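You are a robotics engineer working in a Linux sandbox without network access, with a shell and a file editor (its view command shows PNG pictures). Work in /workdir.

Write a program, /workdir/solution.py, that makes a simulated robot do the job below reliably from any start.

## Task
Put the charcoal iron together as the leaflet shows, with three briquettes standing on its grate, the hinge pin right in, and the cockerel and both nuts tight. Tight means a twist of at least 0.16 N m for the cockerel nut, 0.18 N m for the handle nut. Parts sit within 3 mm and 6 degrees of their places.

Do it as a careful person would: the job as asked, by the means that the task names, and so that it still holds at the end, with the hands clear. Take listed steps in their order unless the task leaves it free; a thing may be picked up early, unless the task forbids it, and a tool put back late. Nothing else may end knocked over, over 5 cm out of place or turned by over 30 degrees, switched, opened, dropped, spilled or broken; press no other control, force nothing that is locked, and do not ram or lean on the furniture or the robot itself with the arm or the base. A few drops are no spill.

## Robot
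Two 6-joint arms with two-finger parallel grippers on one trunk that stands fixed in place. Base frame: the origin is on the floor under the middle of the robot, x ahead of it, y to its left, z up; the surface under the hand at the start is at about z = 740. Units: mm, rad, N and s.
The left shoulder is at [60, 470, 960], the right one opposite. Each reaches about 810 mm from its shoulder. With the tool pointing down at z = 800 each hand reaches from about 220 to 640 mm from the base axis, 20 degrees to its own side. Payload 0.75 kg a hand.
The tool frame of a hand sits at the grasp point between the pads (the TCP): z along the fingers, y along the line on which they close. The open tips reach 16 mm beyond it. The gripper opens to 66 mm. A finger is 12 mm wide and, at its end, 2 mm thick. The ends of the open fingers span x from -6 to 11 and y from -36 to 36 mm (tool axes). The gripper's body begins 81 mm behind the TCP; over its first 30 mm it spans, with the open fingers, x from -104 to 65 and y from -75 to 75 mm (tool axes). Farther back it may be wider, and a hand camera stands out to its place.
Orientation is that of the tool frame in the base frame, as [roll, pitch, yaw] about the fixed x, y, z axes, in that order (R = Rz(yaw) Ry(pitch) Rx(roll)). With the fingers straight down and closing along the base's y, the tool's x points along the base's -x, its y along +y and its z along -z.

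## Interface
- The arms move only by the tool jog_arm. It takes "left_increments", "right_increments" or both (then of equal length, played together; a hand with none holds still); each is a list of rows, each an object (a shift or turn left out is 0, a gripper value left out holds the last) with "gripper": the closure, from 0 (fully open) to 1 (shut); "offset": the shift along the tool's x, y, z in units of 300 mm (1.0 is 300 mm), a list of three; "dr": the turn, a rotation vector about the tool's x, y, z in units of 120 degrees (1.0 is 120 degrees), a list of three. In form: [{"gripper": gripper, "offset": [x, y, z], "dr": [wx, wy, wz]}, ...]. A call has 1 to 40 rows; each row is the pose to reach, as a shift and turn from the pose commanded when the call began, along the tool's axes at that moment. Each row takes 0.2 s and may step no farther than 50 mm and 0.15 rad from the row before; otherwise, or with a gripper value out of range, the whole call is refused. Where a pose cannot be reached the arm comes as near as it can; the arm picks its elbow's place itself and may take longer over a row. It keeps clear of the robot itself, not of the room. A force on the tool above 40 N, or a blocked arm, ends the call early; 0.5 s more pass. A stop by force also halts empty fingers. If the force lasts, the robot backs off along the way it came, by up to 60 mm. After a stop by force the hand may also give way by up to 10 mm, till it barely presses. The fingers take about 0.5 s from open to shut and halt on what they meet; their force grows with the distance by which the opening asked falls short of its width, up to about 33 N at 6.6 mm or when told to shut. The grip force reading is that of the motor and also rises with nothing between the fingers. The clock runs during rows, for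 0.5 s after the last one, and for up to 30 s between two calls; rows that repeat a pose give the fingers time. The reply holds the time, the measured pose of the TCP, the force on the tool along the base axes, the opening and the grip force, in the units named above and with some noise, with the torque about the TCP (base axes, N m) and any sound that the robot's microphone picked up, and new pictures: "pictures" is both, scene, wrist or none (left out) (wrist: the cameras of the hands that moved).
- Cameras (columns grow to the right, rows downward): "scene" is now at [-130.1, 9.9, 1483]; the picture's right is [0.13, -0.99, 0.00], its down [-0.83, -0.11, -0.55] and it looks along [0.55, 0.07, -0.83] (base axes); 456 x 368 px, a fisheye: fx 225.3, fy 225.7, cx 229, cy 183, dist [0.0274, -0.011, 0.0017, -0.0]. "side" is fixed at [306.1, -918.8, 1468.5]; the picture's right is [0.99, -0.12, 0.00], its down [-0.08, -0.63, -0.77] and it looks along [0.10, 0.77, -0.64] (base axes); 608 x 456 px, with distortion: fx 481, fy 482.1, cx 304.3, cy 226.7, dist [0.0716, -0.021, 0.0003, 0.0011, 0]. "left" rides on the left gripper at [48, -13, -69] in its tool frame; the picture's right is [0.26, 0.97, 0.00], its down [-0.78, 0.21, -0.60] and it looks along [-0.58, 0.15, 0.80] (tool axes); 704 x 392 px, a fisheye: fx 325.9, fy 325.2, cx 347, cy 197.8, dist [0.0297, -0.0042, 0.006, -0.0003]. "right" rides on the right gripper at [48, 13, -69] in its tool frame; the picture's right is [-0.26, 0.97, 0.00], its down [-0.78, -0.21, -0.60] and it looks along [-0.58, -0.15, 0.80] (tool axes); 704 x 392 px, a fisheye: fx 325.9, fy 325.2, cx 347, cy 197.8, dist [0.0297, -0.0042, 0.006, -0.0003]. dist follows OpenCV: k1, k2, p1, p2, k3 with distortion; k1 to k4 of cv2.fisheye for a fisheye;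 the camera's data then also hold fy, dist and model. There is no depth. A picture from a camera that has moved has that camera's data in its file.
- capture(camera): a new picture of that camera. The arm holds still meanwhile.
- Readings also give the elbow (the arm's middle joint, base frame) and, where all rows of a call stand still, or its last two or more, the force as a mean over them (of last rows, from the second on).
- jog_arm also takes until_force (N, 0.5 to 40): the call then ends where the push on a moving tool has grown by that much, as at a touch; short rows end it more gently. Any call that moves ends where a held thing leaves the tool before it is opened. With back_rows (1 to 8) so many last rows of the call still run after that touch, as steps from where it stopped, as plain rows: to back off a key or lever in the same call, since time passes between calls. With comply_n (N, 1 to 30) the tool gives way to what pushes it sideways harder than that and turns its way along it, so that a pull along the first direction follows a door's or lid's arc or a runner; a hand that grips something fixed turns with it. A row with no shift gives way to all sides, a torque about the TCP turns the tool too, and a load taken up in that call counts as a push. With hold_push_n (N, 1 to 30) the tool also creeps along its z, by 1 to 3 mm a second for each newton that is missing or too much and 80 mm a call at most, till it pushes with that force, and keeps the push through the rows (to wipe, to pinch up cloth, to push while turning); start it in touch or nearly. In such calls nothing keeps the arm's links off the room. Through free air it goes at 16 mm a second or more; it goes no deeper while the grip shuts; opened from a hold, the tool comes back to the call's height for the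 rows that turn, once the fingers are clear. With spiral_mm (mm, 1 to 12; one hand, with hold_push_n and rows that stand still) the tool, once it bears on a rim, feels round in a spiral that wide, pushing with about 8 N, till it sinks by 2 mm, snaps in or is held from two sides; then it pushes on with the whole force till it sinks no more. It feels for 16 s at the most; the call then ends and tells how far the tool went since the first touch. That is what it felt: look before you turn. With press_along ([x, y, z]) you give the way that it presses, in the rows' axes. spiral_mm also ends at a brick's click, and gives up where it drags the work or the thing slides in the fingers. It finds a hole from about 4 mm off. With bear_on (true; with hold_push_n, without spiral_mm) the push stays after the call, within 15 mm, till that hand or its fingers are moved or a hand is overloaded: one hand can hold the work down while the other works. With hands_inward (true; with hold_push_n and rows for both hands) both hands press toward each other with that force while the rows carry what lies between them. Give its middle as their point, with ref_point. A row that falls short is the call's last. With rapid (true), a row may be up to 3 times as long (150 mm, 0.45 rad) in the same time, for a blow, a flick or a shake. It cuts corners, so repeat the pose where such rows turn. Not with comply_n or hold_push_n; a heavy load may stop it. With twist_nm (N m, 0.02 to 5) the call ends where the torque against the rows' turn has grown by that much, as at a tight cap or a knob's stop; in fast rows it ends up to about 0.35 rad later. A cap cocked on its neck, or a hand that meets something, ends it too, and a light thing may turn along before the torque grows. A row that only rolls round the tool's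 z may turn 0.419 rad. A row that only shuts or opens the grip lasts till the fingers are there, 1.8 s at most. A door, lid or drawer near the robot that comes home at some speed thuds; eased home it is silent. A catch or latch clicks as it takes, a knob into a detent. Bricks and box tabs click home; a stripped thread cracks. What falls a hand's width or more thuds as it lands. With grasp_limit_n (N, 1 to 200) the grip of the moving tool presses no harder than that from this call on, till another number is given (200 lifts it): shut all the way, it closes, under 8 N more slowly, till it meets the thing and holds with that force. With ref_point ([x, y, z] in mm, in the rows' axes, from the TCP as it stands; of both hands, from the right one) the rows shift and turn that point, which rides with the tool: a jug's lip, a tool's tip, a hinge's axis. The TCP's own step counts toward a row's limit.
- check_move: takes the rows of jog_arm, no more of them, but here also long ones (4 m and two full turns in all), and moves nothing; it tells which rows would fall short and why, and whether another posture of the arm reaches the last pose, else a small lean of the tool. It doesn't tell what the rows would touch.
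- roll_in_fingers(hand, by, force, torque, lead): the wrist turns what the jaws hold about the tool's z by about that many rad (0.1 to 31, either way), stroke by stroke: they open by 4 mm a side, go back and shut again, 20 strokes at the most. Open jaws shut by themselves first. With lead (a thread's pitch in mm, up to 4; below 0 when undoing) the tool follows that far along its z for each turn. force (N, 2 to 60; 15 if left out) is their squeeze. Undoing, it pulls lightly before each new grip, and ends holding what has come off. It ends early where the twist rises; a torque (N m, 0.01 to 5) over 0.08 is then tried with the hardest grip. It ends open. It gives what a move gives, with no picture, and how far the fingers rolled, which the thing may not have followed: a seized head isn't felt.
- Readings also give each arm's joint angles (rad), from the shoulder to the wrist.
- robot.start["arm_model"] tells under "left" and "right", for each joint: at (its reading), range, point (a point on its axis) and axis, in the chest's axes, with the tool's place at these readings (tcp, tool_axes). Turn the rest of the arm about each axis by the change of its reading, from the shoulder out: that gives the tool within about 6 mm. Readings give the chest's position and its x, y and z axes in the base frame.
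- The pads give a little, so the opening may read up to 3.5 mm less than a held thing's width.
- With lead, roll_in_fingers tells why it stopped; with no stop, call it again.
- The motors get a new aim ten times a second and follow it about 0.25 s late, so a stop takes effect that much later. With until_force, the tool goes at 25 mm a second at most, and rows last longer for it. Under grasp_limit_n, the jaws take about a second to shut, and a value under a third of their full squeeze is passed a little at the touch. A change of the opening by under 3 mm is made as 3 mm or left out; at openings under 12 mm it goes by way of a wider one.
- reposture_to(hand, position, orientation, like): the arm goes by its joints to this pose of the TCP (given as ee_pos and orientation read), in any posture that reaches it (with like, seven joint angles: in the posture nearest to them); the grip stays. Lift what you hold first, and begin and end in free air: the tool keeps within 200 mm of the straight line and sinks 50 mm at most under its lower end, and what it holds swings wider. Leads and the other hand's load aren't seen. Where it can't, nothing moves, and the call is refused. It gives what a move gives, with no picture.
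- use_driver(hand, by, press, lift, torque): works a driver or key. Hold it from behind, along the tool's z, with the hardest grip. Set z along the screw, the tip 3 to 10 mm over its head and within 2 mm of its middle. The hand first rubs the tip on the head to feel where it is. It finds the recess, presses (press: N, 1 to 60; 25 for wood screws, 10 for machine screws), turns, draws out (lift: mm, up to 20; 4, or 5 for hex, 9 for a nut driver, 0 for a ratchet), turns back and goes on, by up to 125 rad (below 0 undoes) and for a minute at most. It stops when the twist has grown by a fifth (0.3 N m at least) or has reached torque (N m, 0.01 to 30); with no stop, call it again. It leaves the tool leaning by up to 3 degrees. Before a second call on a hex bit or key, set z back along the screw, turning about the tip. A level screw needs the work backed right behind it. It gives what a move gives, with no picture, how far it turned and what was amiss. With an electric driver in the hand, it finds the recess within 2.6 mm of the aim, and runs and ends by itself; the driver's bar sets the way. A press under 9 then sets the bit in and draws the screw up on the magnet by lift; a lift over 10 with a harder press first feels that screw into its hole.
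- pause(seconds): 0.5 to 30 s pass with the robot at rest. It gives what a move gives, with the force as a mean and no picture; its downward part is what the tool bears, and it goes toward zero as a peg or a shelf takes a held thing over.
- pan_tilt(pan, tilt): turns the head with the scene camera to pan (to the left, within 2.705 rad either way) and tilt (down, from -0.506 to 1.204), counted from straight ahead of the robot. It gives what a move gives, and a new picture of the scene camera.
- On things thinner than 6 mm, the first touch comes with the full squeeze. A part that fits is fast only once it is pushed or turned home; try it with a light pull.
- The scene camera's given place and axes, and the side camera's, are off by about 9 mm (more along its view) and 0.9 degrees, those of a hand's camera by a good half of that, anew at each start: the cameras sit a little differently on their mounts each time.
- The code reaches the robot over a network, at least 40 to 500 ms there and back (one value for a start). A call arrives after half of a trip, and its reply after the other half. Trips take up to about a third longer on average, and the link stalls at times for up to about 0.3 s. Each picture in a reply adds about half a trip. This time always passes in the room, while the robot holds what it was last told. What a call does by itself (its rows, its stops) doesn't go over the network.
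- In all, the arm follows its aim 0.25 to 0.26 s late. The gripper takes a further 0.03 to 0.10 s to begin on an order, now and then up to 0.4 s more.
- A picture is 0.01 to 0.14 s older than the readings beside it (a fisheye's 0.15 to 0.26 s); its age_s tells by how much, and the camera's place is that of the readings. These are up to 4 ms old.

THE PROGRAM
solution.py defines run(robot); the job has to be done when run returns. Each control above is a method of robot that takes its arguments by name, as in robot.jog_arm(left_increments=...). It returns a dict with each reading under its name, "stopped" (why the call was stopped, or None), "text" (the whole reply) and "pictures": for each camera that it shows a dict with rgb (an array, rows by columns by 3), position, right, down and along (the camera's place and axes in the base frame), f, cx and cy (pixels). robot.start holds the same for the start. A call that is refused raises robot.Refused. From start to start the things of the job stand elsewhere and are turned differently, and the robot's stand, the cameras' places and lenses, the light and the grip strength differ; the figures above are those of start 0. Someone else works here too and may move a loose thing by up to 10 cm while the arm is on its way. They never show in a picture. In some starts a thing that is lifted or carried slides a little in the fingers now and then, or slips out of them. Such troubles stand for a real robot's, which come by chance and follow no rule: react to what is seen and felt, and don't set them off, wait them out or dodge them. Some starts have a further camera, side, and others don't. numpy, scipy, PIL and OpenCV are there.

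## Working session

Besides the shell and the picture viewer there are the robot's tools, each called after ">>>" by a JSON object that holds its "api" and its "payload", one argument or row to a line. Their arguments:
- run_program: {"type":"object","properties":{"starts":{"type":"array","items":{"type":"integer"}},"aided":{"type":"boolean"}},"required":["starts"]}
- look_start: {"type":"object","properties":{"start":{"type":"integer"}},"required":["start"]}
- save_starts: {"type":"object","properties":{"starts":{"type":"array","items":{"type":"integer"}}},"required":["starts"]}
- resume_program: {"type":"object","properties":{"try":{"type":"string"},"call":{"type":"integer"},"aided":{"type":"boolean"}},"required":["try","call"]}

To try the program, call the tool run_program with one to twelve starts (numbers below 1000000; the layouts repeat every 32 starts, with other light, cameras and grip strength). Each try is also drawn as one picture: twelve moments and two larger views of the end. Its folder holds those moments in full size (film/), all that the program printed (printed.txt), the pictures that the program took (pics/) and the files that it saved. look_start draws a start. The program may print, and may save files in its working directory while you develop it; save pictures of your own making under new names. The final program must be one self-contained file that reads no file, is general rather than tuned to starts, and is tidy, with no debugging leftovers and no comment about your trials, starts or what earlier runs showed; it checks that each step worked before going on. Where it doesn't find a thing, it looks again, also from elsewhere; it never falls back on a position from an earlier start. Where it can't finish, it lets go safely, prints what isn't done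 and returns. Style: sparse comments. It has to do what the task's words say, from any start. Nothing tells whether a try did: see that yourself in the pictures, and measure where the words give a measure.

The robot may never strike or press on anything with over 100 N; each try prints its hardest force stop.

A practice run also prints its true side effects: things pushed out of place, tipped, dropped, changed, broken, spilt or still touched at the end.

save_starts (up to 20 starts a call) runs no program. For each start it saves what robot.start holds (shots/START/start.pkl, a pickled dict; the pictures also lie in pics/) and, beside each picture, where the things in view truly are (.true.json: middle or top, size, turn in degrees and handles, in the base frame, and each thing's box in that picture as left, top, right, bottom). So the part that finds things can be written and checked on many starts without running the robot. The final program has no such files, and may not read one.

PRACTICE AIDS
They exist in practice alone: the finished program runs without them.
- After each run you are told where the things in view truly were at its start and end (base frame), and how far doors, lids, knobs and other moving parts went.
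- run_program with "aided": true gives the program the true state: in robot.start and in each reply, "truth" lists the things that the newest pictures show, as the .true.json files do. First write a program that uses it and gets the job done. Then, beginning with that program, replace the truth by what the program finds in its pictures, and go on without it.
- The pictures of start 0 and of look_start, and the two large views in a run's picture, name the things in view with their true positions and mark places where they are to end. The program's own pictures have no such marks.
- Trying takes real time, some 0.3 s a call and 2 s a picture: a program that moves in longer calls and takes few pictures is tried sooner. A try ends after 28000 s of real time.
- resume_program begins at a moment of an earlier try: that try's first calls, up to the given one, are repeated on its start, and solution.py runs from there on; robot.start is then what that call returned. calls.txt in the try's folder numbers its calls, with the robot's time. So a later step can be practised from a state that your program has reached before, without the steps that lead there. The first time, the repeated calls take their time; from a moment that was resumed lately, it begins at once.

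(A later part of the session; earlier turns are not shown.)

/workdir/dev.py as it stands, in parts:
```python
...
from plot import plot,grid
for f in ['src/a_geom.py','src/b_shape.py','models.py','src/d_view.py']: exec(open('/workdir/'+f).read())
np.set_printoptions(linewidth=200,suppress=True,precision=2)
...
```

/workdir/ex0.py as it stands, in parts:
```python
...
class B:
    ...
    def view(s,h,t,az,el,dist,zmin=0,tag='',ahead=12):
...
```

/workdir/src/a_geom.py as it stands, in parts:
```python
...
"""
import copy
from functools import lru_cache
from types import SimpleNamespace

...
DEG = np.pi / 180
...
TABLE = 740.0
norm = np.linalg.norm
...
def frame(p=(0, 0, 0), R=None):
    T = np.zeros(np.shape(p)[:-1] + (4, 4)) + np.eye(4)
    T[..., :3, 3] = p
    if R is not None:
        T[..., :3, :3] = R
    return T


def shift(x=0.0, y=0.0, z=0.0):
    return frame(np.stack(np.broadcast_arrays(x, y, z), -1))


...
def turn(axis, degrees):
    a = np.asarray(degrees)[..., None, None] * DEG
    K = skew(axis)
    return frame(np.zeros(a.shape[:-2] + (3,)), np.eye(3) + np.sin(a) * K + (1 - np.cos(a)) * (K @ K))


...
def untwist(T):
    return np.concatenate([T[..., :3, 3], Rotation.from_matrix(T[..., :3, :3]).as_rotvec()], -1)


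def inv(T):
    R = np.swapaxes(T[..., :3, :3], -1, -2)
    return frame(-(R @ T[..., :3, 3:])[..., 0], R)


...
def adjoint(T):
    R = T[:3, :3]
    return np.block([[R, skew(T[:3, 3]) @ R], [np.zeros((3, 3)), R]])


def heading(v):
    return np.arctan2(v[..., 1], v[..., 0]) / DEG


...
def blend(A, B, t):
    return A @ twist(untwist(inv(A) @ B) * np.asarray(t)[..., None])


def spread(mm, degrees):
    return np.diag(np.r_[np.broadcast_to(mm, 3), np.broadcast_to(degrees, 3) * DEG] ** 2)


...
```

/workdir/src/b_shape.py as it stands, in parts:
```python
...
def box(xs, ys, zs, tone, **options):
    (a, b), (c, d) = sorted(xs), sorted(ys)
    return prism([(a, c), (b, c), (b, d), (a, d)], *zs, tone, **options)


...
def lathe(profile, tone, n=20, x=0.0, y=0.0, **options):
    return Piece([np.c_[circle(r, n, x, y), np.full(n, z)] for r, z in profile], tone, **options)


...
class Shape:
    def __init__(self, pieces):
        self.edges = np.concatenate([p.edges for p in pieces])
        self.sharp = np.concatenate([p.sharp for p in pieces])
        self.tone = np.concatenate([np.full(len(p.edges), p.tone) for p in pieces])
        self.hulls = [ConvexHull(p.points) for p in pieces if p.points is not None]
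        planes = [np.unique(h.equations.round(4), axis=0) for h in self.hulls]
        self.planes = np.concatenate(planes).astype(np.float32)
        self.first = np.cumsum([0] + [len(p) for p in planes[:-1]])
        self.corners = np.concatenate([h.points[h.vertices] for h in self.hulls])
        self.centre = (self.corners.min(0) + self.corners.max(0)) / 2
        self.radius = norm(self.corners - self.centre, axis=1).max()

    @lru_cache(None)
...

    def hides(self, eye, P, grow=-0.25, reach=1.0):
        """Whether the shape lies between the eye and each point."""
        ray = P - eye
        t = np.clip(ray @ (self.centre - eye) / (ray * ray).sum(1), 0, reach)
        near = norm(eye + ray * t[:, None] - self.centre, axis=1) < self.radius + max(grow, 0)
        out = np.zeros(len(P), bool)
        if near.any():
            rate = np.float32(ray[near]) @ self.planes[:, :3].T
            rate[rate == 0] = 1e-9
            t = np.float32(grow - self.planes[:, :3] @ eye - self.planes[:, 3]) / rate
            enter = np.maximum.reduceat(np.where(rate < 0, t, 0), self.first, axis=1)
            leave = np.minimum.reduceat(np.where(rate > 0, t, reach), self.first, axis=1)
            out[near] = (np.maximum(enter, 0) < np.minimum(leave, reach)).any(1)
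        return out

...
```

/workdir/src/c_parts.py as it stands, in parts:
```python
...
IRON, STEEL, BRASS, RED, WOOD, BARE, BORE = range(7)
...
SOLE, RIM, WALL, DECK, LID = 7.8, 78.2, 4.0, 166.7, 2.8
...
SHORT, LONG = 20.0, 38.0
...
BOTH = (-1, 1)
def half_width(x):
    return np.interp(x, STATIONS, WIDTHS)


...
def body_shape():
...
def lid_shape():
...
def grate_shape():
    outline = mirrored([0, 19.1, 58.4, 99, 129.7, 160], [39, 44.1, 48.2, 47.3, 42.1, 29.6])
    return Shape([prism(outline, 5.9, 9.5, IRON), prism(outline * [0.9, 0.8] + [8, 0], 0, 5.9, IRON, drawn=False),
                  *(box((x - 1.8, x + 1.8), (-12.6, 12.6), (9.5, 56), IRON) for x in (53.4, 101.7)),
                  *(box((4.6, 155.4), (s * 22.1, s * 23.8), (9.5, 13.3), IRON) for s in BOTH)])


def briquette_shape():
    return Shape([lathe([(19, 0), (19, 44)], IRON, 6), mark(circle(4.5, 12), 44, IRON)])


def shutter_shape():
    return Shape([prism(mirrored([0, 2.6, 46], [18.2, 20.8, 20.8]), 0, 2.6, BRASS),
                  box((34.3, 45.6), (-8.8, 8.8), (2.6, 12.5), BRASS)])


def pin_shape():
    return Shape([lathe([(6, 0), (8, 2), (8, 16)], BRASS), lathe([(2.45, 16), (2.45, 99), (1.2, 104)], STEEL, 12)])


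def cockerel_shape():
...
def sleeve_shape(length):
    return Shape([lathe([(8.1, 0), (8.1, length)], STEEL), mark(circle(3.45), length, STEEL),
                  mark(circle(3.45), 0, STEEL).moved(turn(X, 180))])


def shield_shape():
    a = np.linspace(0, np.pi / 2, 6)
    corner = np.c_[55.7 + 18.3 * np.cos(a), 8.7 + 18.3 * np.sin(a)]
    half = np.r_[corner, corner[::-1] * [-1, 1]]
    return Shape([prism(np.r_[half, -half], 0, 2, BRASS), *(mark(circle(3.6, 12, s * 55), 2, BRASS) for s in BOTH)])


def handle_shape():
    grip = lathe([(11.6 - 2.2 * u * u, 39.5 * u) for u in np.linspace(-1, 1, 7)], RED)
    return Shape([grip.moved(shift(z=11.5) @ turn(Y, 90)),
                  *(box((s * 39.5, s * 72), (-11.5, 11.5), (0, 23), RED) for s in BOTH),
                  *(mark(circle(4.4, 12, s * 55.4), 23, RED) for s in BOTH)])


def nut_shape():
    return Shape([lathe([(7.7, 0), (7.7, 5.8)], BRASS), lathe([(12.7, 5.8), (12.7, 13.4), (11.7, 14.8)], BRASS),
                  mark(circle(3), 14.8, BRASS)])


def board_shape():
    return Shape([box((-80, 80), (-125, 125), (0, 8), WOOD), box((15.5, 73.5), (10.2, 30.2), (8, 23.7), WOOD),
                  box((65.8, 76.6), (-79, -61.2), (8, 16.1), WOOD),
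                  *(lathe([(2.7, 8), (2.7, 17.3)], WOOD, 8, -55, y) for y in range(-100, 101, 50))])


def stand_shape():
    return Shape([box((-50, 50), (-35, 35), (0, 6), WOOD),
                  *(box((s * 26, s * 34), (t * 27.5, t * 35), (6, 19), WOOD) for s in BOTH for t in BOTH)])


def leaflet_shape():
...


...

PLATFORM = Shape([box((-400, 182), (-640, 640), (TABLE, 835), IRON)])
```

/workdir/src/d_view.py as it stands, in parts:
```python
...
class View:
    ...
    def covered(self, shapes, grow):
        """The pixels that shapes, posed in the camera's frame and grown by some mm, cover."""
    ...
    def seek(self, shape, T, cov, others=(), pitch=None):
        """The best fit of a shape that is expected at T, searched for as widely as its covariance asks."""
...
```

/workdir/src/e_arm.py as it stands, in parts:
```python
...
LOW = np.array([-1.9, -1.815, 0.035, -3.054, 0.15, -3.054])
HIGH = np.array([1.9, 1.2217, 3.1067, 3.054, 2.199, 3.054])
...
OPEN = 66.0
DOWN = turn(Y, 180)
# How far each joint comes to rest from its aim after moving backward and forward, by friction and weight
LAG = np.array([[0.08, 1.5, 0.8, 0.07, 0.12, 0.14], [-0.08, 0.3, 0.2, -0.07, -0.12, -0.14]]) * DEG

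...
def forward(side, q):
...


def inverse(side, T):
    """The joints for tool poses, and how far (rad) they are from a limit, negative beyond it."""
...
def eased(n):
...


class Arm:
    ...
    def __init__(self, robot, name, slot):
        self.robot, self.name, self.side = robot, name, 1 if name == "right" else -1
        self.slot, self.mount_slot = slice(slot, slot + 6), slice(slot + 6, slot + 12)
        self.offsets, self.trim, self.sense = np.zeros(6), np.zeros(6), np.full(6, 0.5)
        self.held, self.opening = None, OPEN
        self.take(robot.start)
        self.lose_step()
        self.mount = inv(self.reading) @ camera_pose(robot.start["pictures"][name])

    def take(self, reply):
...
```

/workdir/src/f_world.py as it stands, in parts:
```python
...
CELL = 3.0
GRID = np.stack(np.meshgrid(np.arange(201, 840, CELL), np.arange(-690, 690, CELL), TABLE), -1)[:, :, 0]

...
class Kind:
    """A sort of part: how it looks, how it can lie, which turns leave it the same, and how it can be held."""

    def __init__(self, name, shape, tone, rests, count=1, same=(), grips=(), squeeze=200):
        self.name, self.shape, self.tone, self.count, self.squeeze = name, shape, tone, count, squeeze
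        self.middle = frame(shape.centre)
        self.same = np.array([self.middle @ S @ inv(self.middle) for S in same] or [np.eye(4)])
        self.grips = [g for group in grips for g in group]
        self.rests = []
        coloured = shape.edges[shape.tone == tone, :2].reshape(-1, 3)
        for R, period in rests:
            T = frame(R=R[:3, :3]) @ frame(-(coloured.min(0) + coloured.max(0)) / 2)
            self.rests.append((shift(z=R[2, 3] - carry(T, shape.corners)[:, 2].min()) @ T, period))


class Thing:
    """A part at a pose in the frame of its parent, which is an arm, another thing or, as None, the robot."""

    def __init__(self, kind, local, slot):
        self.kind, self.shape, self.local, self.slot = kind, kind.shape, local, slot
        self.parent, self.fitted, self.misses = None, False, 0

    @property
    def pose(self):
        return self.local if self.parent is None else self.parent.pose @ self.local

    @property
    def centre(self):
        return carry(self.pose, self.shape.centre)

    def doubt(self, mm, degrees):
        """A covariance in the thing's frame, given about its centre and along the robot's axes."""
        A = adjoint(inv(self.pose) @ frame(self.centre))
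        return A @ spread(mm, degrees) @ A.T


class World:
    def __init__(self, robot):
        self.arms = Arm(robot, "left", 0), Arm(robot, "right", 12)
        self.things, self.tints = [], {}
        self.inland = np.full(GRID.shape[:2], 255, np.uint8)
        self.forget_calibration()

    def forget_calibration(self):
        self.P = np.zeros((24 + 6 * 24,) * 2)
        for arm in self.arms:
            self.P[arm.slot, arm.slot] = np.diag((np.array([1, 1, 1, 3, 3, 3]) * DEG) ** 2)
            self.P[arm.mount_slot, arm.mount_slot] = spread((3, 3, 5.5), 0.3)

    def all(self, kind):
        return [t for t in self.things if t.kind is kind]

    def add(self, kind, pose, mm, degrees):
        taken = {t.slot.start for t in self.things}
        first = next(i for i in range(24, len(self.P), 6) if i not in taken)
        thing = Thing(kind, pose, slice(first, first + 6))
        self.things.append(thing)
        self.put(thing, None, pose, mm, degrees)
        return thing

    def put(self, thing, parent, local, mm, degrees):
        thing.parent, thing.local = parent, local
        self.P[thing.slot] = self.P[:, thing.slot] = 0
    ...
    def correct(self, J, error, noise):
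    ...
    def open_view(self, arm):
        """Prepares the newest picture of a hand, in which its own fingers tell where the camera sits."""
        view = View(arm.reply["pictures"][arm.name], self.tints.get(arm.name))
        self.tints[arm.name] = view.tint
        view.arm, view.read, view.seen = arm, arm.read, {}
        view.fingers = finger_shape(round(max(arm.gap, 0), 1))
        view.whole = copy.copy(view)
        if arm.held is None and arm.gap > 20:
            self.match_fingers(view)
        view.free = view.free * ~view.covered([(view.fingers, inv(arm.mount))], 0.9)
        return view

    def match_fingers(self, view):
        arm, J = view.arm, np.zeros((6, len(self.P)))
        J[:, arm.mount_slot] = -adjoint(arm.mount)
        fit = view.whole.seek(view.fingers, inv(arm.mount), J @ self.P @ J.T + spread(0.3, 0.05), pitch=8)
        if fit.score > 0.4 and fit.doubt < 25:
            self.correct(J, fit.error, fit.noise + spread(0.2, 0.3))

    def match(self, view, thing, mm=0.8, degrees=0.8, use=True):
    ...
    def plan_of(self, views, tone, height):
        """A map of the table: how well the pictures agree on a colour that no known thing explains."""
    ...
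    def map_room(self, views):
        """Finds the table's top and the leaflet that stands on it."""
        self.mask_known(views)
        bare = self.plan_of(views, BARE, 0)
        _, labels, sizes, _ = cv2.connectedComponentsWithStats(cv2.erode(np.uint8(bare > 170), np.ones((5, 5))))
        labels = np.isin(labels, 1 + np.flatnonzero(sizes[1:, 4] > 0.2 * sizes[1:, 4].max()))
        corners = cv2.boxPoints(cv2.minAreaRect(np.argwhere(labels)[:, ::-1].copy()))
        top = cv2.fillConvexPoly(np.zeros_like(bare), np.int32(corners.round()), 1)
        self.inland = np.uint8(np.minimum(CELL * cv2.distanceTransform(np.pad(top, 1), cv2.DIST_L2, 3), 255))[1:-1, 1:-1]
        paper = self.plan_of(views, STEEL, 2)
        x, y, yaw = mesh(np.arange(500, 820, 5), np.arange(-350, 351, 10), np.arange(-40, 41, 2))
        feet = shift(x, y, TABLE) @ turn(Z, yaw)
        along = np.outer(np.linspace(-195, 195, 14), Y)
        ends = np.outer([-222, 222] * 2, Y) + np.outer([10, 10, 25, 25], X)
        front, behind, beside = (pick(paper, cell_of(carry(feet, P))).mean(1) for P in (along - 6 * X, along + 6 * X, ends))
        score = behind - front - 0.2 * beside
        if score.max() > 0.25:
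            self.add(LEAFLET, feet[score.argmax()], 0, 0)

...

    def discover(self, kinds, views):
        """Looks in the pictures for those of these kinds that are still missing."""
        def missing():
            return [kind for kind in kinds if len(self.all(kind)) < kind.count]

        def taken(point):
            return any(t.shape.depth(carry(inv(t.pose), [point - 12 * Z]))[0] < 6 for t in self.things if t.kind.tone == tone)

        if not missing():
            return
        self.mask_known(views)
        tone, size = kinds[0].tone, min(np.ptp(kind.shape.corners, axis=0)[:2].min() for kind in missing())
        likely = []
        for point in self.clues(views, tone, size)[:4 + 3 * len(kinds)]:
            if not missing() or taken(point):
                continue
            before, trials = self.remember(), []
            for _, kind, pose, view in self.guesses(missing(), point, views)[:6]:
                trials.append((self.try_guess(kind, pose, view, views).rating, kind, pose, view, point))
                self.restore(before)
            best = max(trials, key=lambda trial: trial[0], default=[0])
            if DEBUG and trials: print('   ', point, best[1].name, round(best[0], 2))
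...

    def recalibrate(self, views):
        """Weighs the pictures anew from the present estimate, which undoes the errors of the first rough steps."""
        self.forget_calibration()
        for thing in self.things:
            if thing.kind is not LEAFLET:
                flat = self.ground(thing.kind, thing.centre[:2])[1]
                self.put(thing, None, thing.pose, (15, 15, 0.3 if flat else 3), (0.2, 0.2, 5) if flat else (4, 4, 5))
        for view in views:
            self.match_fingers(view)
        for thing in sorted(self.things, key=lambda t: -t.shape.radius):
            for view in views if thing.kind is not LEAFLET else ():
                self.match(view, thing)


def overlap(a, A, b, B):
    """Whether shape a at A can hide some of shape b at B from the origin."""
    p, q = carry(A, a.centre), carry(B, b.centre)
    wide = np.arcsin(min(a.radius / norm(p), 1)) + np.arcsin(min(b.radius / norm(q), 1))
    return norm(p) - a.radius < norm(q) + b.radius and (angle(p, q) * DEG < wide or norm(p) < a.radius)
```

```bash
cd /workdir; python - <<'E'
s=open('src/f_world.py').read()
a=s.index("    def recalibrate(self");b=s.index("def overlap")
s=s[:a].rstrip()+"\n\n\n"+s[b:]
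s=s.replace('''        self.forget_calibration()

    def forget_calibration(self):
''','')
s=s.replace("np.arange(-690, 690, CELL)","np.arange(-780, 780, CELL)")
s=s.replace('''        self.grips = [g for group in grips for g in group]
''','''        self.grips, self.drop = [g for group in grips for g in group], drop
''').replace("grips=(), squeeze=200):","grips=(), squeeze=200, drop=0.0):")
s=s.replace('''        """A covariance in the thing's frame, given about its centre and along the robot's axes."""
        A = adjoint(inv(self.pose) @ frame(self.centre))
''','''        """A covariance in the thing's frame, given about its centre in the robot's axes or, if held, about the pads."""
        A = adjoint(inv(self.local) @ PAD if isinstance(self.parent, Arm) else inv(self.pose) @ frame(self.centre))
''')
s=s.replace('''        self.parent, self.fitted, self.misses = None, False, 0
''','''        self.parent, self.misses, self.failures = None, 0, Counter()
''')
s=s.replace('''        self.forget_calibration()''','')
s=s.replace('''        self.inland = np.full(GRID.shape[:2], 255, np.uint8)
''','''        self.inland = np.full(GRID.shape[:2], 255, np.uint8)
        self.bounds = np.array([(0, -570, TABLE + 150), (690, 570, 2000)])
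''')
s=s.replace('''        paper = self.plan_of(views, STEEL, 2)
''','''        sides = GRID[top > 0][:, 1]
        self.bounds = np.array([(0, sides.min() - 25, TABLE), (900, sides.max() + 25, 2000)])
        paper = self.plan_of(views, STEEL, 2)
''')
s=s.replace("def discover(self, kinds, views):","def discover(self, kinds, views, patience=1):").replace("[:4 + 3 * len(kinds)]","[:patience * (4 + 3 * len(kinds))]")
s=s.replace("self.parent, self.misses","self.parent, self.misses")
s=s.replace("grips=(), squeeze=200, drop=0.0):","grips=(), squeeze=200):").replace("self.grips, self.drop = [g for group in grips for g in group], drop","self.grips = [g for group in grips for g in group]")
s=s.replace('''        view.whole = copy.copy(view)
        if arm.held is None and arm.gap > 20:
            self.match_fingers(view)
        view.free = view.free * ~view.covered([(view.fingers, inv(arm.mount))], 0.9)
        return view

    def match_fingers(self, view):
        arm, J = view.arm, np.zeros((6, len(self.P)))
        J[:, arm.mount_slot] = -adjoint(arm.mount)
        fit = view.whole.seek(view.fingers, inv(arm.mount), J @ self.P @ J.T + spread(0.3, 0.05), pitch=8)
        if fit.score > 0.4 and fit.doubt < 25:
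            self.correct(J, fit.error, fit.noise + spread(0.2, 0.3))
''','''        if arm.held is None and arm.gap > 60:
            J = np.zeros((6, len(self.P)))
            J[:, arm.mount_slot] = -adjoint(arm.mount)
            fit = view.seek(view.fingers, inv(arm.mount), J @ self.P @ J.T + spread(0.3, 0.05), pitch=8)
            if fit.score > 0.4 and fit.doubt < 25:
                self.correct(J, fit.error, fit.noise + spread(0.2, 0.3))
        view.whole = copy.copy(view)
        view.free = view.free * ~view.covered([(view.fingers, inv(arm.mount))], 0.9)
        return view
''')
open('src/f_world.py','w').write(s)

s=open('src/a_geom.py').read()
s=s.replace("import copy\n","import copy\nfrom collections import Counter\n")
open('src/a_geom.py','w').write(s)

s=open('src/b_shape.py').read()
s=s.replace('''        self.radius = norm(self.corners - self.centre, axis=1).max()
''','''        self.half = np.ptp(self.corners, axis=0) / 2
        self.radius = norm(self.corners - self.centre, axis=1).max()
''')
s=s.replace('''    def hides(self''','''    def distance(self, P):
        """The least distance of each set of points from the shape, a lower bound where it is large."""
        d = (abs(P - self.centre) - self.half).max(-1)
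        near = d < 16
        if near.any():
            d[near] = np.maximum(d[near], self.depth(P[near]))
        return d.min(-1)

    def hides(self''')
open('src/b_shape.py','w').write(s)

s=open('src/c_parts.py').read()
s=s.replace("PLATFORM = Shape([box((-400, 182), (-640, 640), (TABLE, 835), IRON)])",
"""PLATFORM = Shape([box((-400, 182), (-640, 640), (TABLE, 835), IRON),
                  *(lathe([(80, 835), (80, 1000)], IRON, 12, 60, s * 470) for s in BOTH)])""")
open('src/c_parts.py','w').write(s)

s=open('src/e_arm.py').read()
s=s.replace("DOWN = turn(Y, 180)\n","DOWN = turn(Y, 180)\nPAD = shift(3.4, 0, 10)\n")
a=s.index("    @property\n    def goal")
s=s[:a]+'''    @property
    def goal(self):
        """The joints that the arm was last sent to."""
        return self.target + self.offsets

    def jacobian(self, q):
        return untwist(inv(forward(self.side, q)) @ forward(self.side, q + 1e-5 * np.eye(6))).T / 1e-5

    def solve(self, T):
        q, slack = inverse(self.side, T)
        return q, np.minimum(slack, np.minimum(q - self.offsets - LOW, HIGH - q + self.offsets).min(-1))

    def lag(self):
        return LAG[0] + (LAG[1] - LAG[0]) * self.sense

    def play(self, path, opening=None, rest=0, **options):
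        """Runs one call through a path of joints and lets the arm rest for so many rows."""
        aims = []
        for self.target in np.asarray(path) - self.offsets:
            wish = self.target + self.trim
            self.sense = np.clip(self.sense + (wish - self.wish) / (0.25 * DEG), 0, 1)
            self.wish = wish
            aims.append(np.clip(wish - self.lag(), LOW - 0.05 * np.eye(6)[4], HIGH))
        steps = untwist(inv(forward(self.side, self.aim)) @ forward(self.side, aims))
        rows = [{"offset": (s[:3] / 300).tolist(), "dr": (s[3:] / (120 * DEG)).tolist()} for s in steps]
        rows += rows[-1:] * rest
        if opening is not None:
            self.opening = opening
            rows = [dict(row, gripper=1 - opening / OPEN) for row in rows]
        reply = self.take(self.robot.jog_arm(**{self.name + "_increments": rows}, **options))
        self.aim = aims[-1]
        self.halted = bool(reply["stopped"]) or "out of reach" in reply["text"]
        if self.halted or {"hold_push_n", "comply_n"} & set(options):
            self.lose_step()
        return reply

    def lose_step(self):
        """A call that ends early or gives way leaves the commanded pose known only roughly."""
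        self.target, self.wish = self.read, self.read + self.trim
        self.aim, self.in_step = self.wish - self.lag(), False

    def regain_step(self):
        self.trim = np.zeros(6)
        self.aim = np.clip(self.read - self.lag(), LOW + 0.02, HIGH - 0.02)
        T = forward(self.side, self.aim)
        self.take(self.robot.reposture_to(
            hand=self.name, position=T[:3, 3].tolist(), like=np.insert(self.aim, 2, 0).tolist(),
            orientation=Rotation.from_matrix(T[:3, :3]).as_euler("xyz").tolist()))
        self.target = self.wish = self.aim + self.lag()
        self.in_step = True

    def between(self, a, b, step):
        """Joints on the way from a to b, near enough to one another to be rows."""
        T = forward(self.side, a + np.outer(np.linspace(0, 1, 11), b - a))
        moves = untwist(inv(T[:-1]) @ T[1:])
        rows = max(norm(moves[:, :3], axis=1).max() / step, norm(moves[:, 3:], axis=1).max() / 0.12)
        return a + np.outer(eased(int(14 * rows) + 1), b - a)

    def follow(self, path, opening=None, rest=0, **options):
        for i in range(0, len(path), 22):
            last = i + 22 >= len(path)
            reply = self.play(path[i:i + 22], opening, rest * last, **{k: v for k, v in options.items() if last or k != "pictures"})
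            if self.halted:
                break
        return reply

    def glide(self, T, step=12, opening=None, rest=2, **options):
        """Moves the tool in a straight line."""
        start = forward(self.side, self.goal)
        move = untwist(inv(start) @ T)
        n = int(max(norm(move[:3]) / step, norm(move[3:]) / 0.08)) + 1
        return self.follow(self.solve(blend(start, T, np.arange(1, n + 1) / n))[0], opening, rest, **options)

    def miss(self, point=PAD):
        """How far a point of the tool is from where it was sent, in the robot's axes."""
        return (forward(self.side, self.goal) @ point - self.pose @ point)[:3, 3]

    def tune(self, point=PAD, free=None, gain=0.8):
        """Learns from the miss at a point of the tool, apart from the free direction, for the next moves."""
        J = adjoint(inv(point)) @ self.jacobian(self.joints)
        error = J @ (self.target - self.read) * np.repeat([gain, gain / 2], 3)
        if free is not None:
            along = free @ (self.pose @ point)[:3, :3]
            error[:3] -= along * (along @ error[:3])
        weight = np.linalg.inv(spread(0.2, 0.3))
        stiff = np.diag((np.array([0.4, 0.25, 0.25, 0.6, 0.6, 0.6]) * DEG) ** -2)
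        self.trim = np.clip(self.trim + np.linalg.solve(J.T @ weight @ J + stiff, J.T @ weight @ error), -0.04, 0.04)

    def grip(self, opening, **options):
        """Moves the fingers alone."""
        self.opening = opening
        return self.take(self.robot.jog_arm(**{self.name + "_increments": [{"gripper": 1 - opening / OPEN}]}, **options))
'''
s=s.replace("self.held, self.opening = None, OPEN","self.held, self.opening, self.halted = None, OPEN, False")
open('src/e_arm.py','w').write(s)
E
cat > src/g_kinds.py <<'E'


# How the parts lie and how they are held

def pinch(point, width, pitches, depths=(10,), across=0, final=None, flips=(0, 180), axial=False, cost=0.0):
    """Grips that close along a part's y axis, turned by across, and are pitched about that line.

    The point lies so deep in the fingers, whose tips are at 16. Only the pitches in final suit the assembly.
    """
    return [SimpleNamespace(
        T=frame(point) @ turn(Z, across) @ turn(Y, pitch) @ DOWN @ turn(Z, flip) @ shift(0 if axial else -3.4, 0, -depth),
        width=width, opening=min(round(width) + 11, OPEN), final=final is None or pitch in final,
        cost=cost + 0.15 * (depth - depths[0]) + 0.15 * (flip == 0 and pitch > 0 or flip == 180 and pitch < 0))
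        for pitch in pitches for flip in flips for depth in depths]


def spins(step, over=False):
    return [turn(X, flip) @ turn(Z, yaw) for flip in (0, 180)[:1 + over] for yaw in range(0, 360, step)]


def wall_grips():
    leans = range(-45, 46, 15)
    grips = [pinch((WALL / 2, 0, RIM - 9), WALL, leans, (7,), 90)]
    for s in BOTH:
        grips.append(pinch((-12, s * 38, 87), 7.5, leans, (7,), cost=0.2))
        for x in (31.5, 73.5, 115.5, 149):
            slope = heading(np.array([2, half_width(x + 1) - half_width(x - 1)]))
            grips.append(pinch((x, s * (half_width(x) - WALL / 2), RIM - 9), WALL, leans, (7,), s * slope))
    return grips


def sleeve_kind(name, length):
    return Kind(name, sleeve_shape(length), STEEL, [(UPRIGHT, 1), (turn(X, 90), 180)], 2, spins(15, True),
                [pinch((0, 0, length - 9), 16.2, (0, 15, 30, 45), final=(0, 15)),
                 pinch((0, 0, length - 9), 16.2, (45, 60, 90), (13,), final=())])


UPRIGHT = np.eye(4)
LEANS = (0, -15, 15, -30, 30, -42, 42)
BODY = Kind("body", body_shape(), IRON, [(UPRIGHT, 360)], grips=wall_grips())
COVER = Kind("lid", lid_shape(), IRON, [(UPRIGHT, 360)], grips=[
    pinch((x, 0, 11), 15.4, (0, -6, 6, -12, 12), cost=abs(x - 86) / 20) for x in (78, 86, 94)])
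GRATE = Kind("grate", grate_shape(), IRON, [(UPRIGHT, 360)], grips=[
    pinch((77.5, 0, 46), 51.9, LEANS, (6,), 90), pinch((101.7, 0, 46), 25.2, LEANS, (6,), final=(), cost=1.5)])
BRIQUETTE = Kind("briquette", briquette_shape(), IRON, [(UPRIGHT, 60), (turn(X, 90), 180)], 3, spins(60, True), [
    pinch((0, 0, 33), 32.9, (0, 15, 30, 45), (7,)), pinch((0, 0, 30), 38, (45, 90), (7,), 90, final=(), cost=1)], 15)
SHUTTER = Kind("shutter", shutter_shape(), BRASS, [(UPRIGHT, 360)], grips=[
    pinch((40, 0, 8.7), 17.6, (25, 35, 45), (12.8,)), pinch((40, 0, 8.7), 17.6, (0, -20, -40), (12.8,), final=()),
    pinch((23, 0, 1.3), 41.6, (0,), (15.2,), final=(), cost=2)])
PIN = Kind("hinge pin", pin_shape(), BRASS, [(turn(Y, 90), 360)], 1, spins(15), [
    pinch((0, 0, 7.5), 16, (90, 105, 120), (10.5, 12), flips=(0,)),
    pinch((0, 0, 7.5), 16, (60, 90, 120), (10.5, 12), final=())])
COCKEREL = Kind("cockerel", cockerel_shape(), BRASS, [(UPRIGHT, 360), (turn(X, 100), 360), (turn(X, -100), 360)], grips=[
    pinch((0, 0, 33), 7, (0,), axial=True), pinch((0, 0, 30), 7, (-25, 25), final=()),
    pinch((0, 0, 33), 32, (-130, -100, -75, -60, -52, 52, 60, 75, 100, 130), (12, 14), 90, final=())])
SHORT_SLEEVE, LONG_SLEEVE = sleeve_kind("short sleeve", SHORT), sleeve_kind("long sleeve", LONG)
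SHIELD = Kind("shield", shield_shape(), BRASS, [(shift(z=18), 180), (UPRIGHT, 180)], 1, spins(180, True), [
    pinch((0, 0, 1), 54, (0, 15, 30, 42), (10, 15.3), final=(0, 15, 30))])
HANDLE = Kind("handle", handle_shape(), RED, [(UPRIGHT, 180)], 1, spins(180, True), [
    pinch((0, 0, 11.5), 23.2, (0, 15, 30, 42), (8, 10), final=(0, 15, 30))])
NUT = Kind("nut", nut_shape(), BRASS, [(UPRIGHT, 1)], 2, spins(15), [
    pinch((0, 0, 10), 25.4, (0,), (8.5,), flips=(0,), axial=True), pinch((0, 0, 10), 25.4, (15, 30, 42), final=())])
BOARD = Kind("board", board_shape(), WOOD, [(UPRIGHT, 360)])
STAND = Kind("stand", stand_shape(), WOOD, [(UPRIGHT, 180)])
LEAFLET = Kind("leaflet", leaflet_shape(), BARE, [])
FAMILIES = [[BODY, COVER, GRATE], [BOARD], [SHIELD], [BRIQUETTE], [HANDLE], [PIN, COCKEREL, SHUTTER, NUT],
            [SHORT_SLEEVE, LONG_SLEEVE]]
DEBUG = False
E
python - <<'E'
exec(open('/workdir/lib.py').read())
# direction checks
for k in (SHUTTER,PIN,COVER,SHORT_SLEEVE):
    print(k.name,[(g.T[:3,2].round(2).tolist(),g.T[:3,0].round(2).tolist(),g.final,round(g.cost,2)) for g in k.grips[:4]])
E
```

```text
shutter [([-0.42, 0.0, -0.91], [-0.91, 0.0, 0.42], True, 0.15), ([-0.42, 0.0, -0.91], [0.91, 0.0, -0.42], True, 0.0), ([-0.57, 0.0, -0.82], [-0.82, 0.0, 0.57], True, 0.15), ([-0.57, 0.0, -0.82], [0.82, 0.0, -0.57], True, 0.0)]
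hinge pin [([-1.0, 0.0, -0.0], [-0.0, 0.0, 1.0], True, 0.15), ([-1.0, 0.0, -0.0], [-0.0, 0.0, 1.0], True, 0.38), ([-0.97, 0.0, 0.26], [0.26, 0.0, 0.97], True, 0.15), ([-0.97, 0.0, 0.26], [0.26, 0.0, 0.97], True, 0.38)]
lid [([0.0, 0.0, -1.0], [-1.0, 0.0, -0.0], True, 0.4), ([0.0, 0.0, -1.0], [1.0, 0.0, 0.0], True, 0.4), ([0.1, 0.0, -0.99], [-0.99, 0.0, -0.1], True, 0.4), ([0.1, 0.0, -0.99], [0.99, 0.0, 0.1], True, 0.55)]
short sleeve [([0.0, 0.0, -1.0], [-1.0, 0.0, -0.0], True, 0.0), ([0.0, 0.0, -1.0], [1.0, 0.0, 0.0], True, 0.0), ([-0.26, 0.0, -0.97], [-0.97, 0.0, 0.26], True, 0.15), ([-0.26, 0.0, -0.97], [0.97, 0.0, -0.26], True, 0.0)]
```

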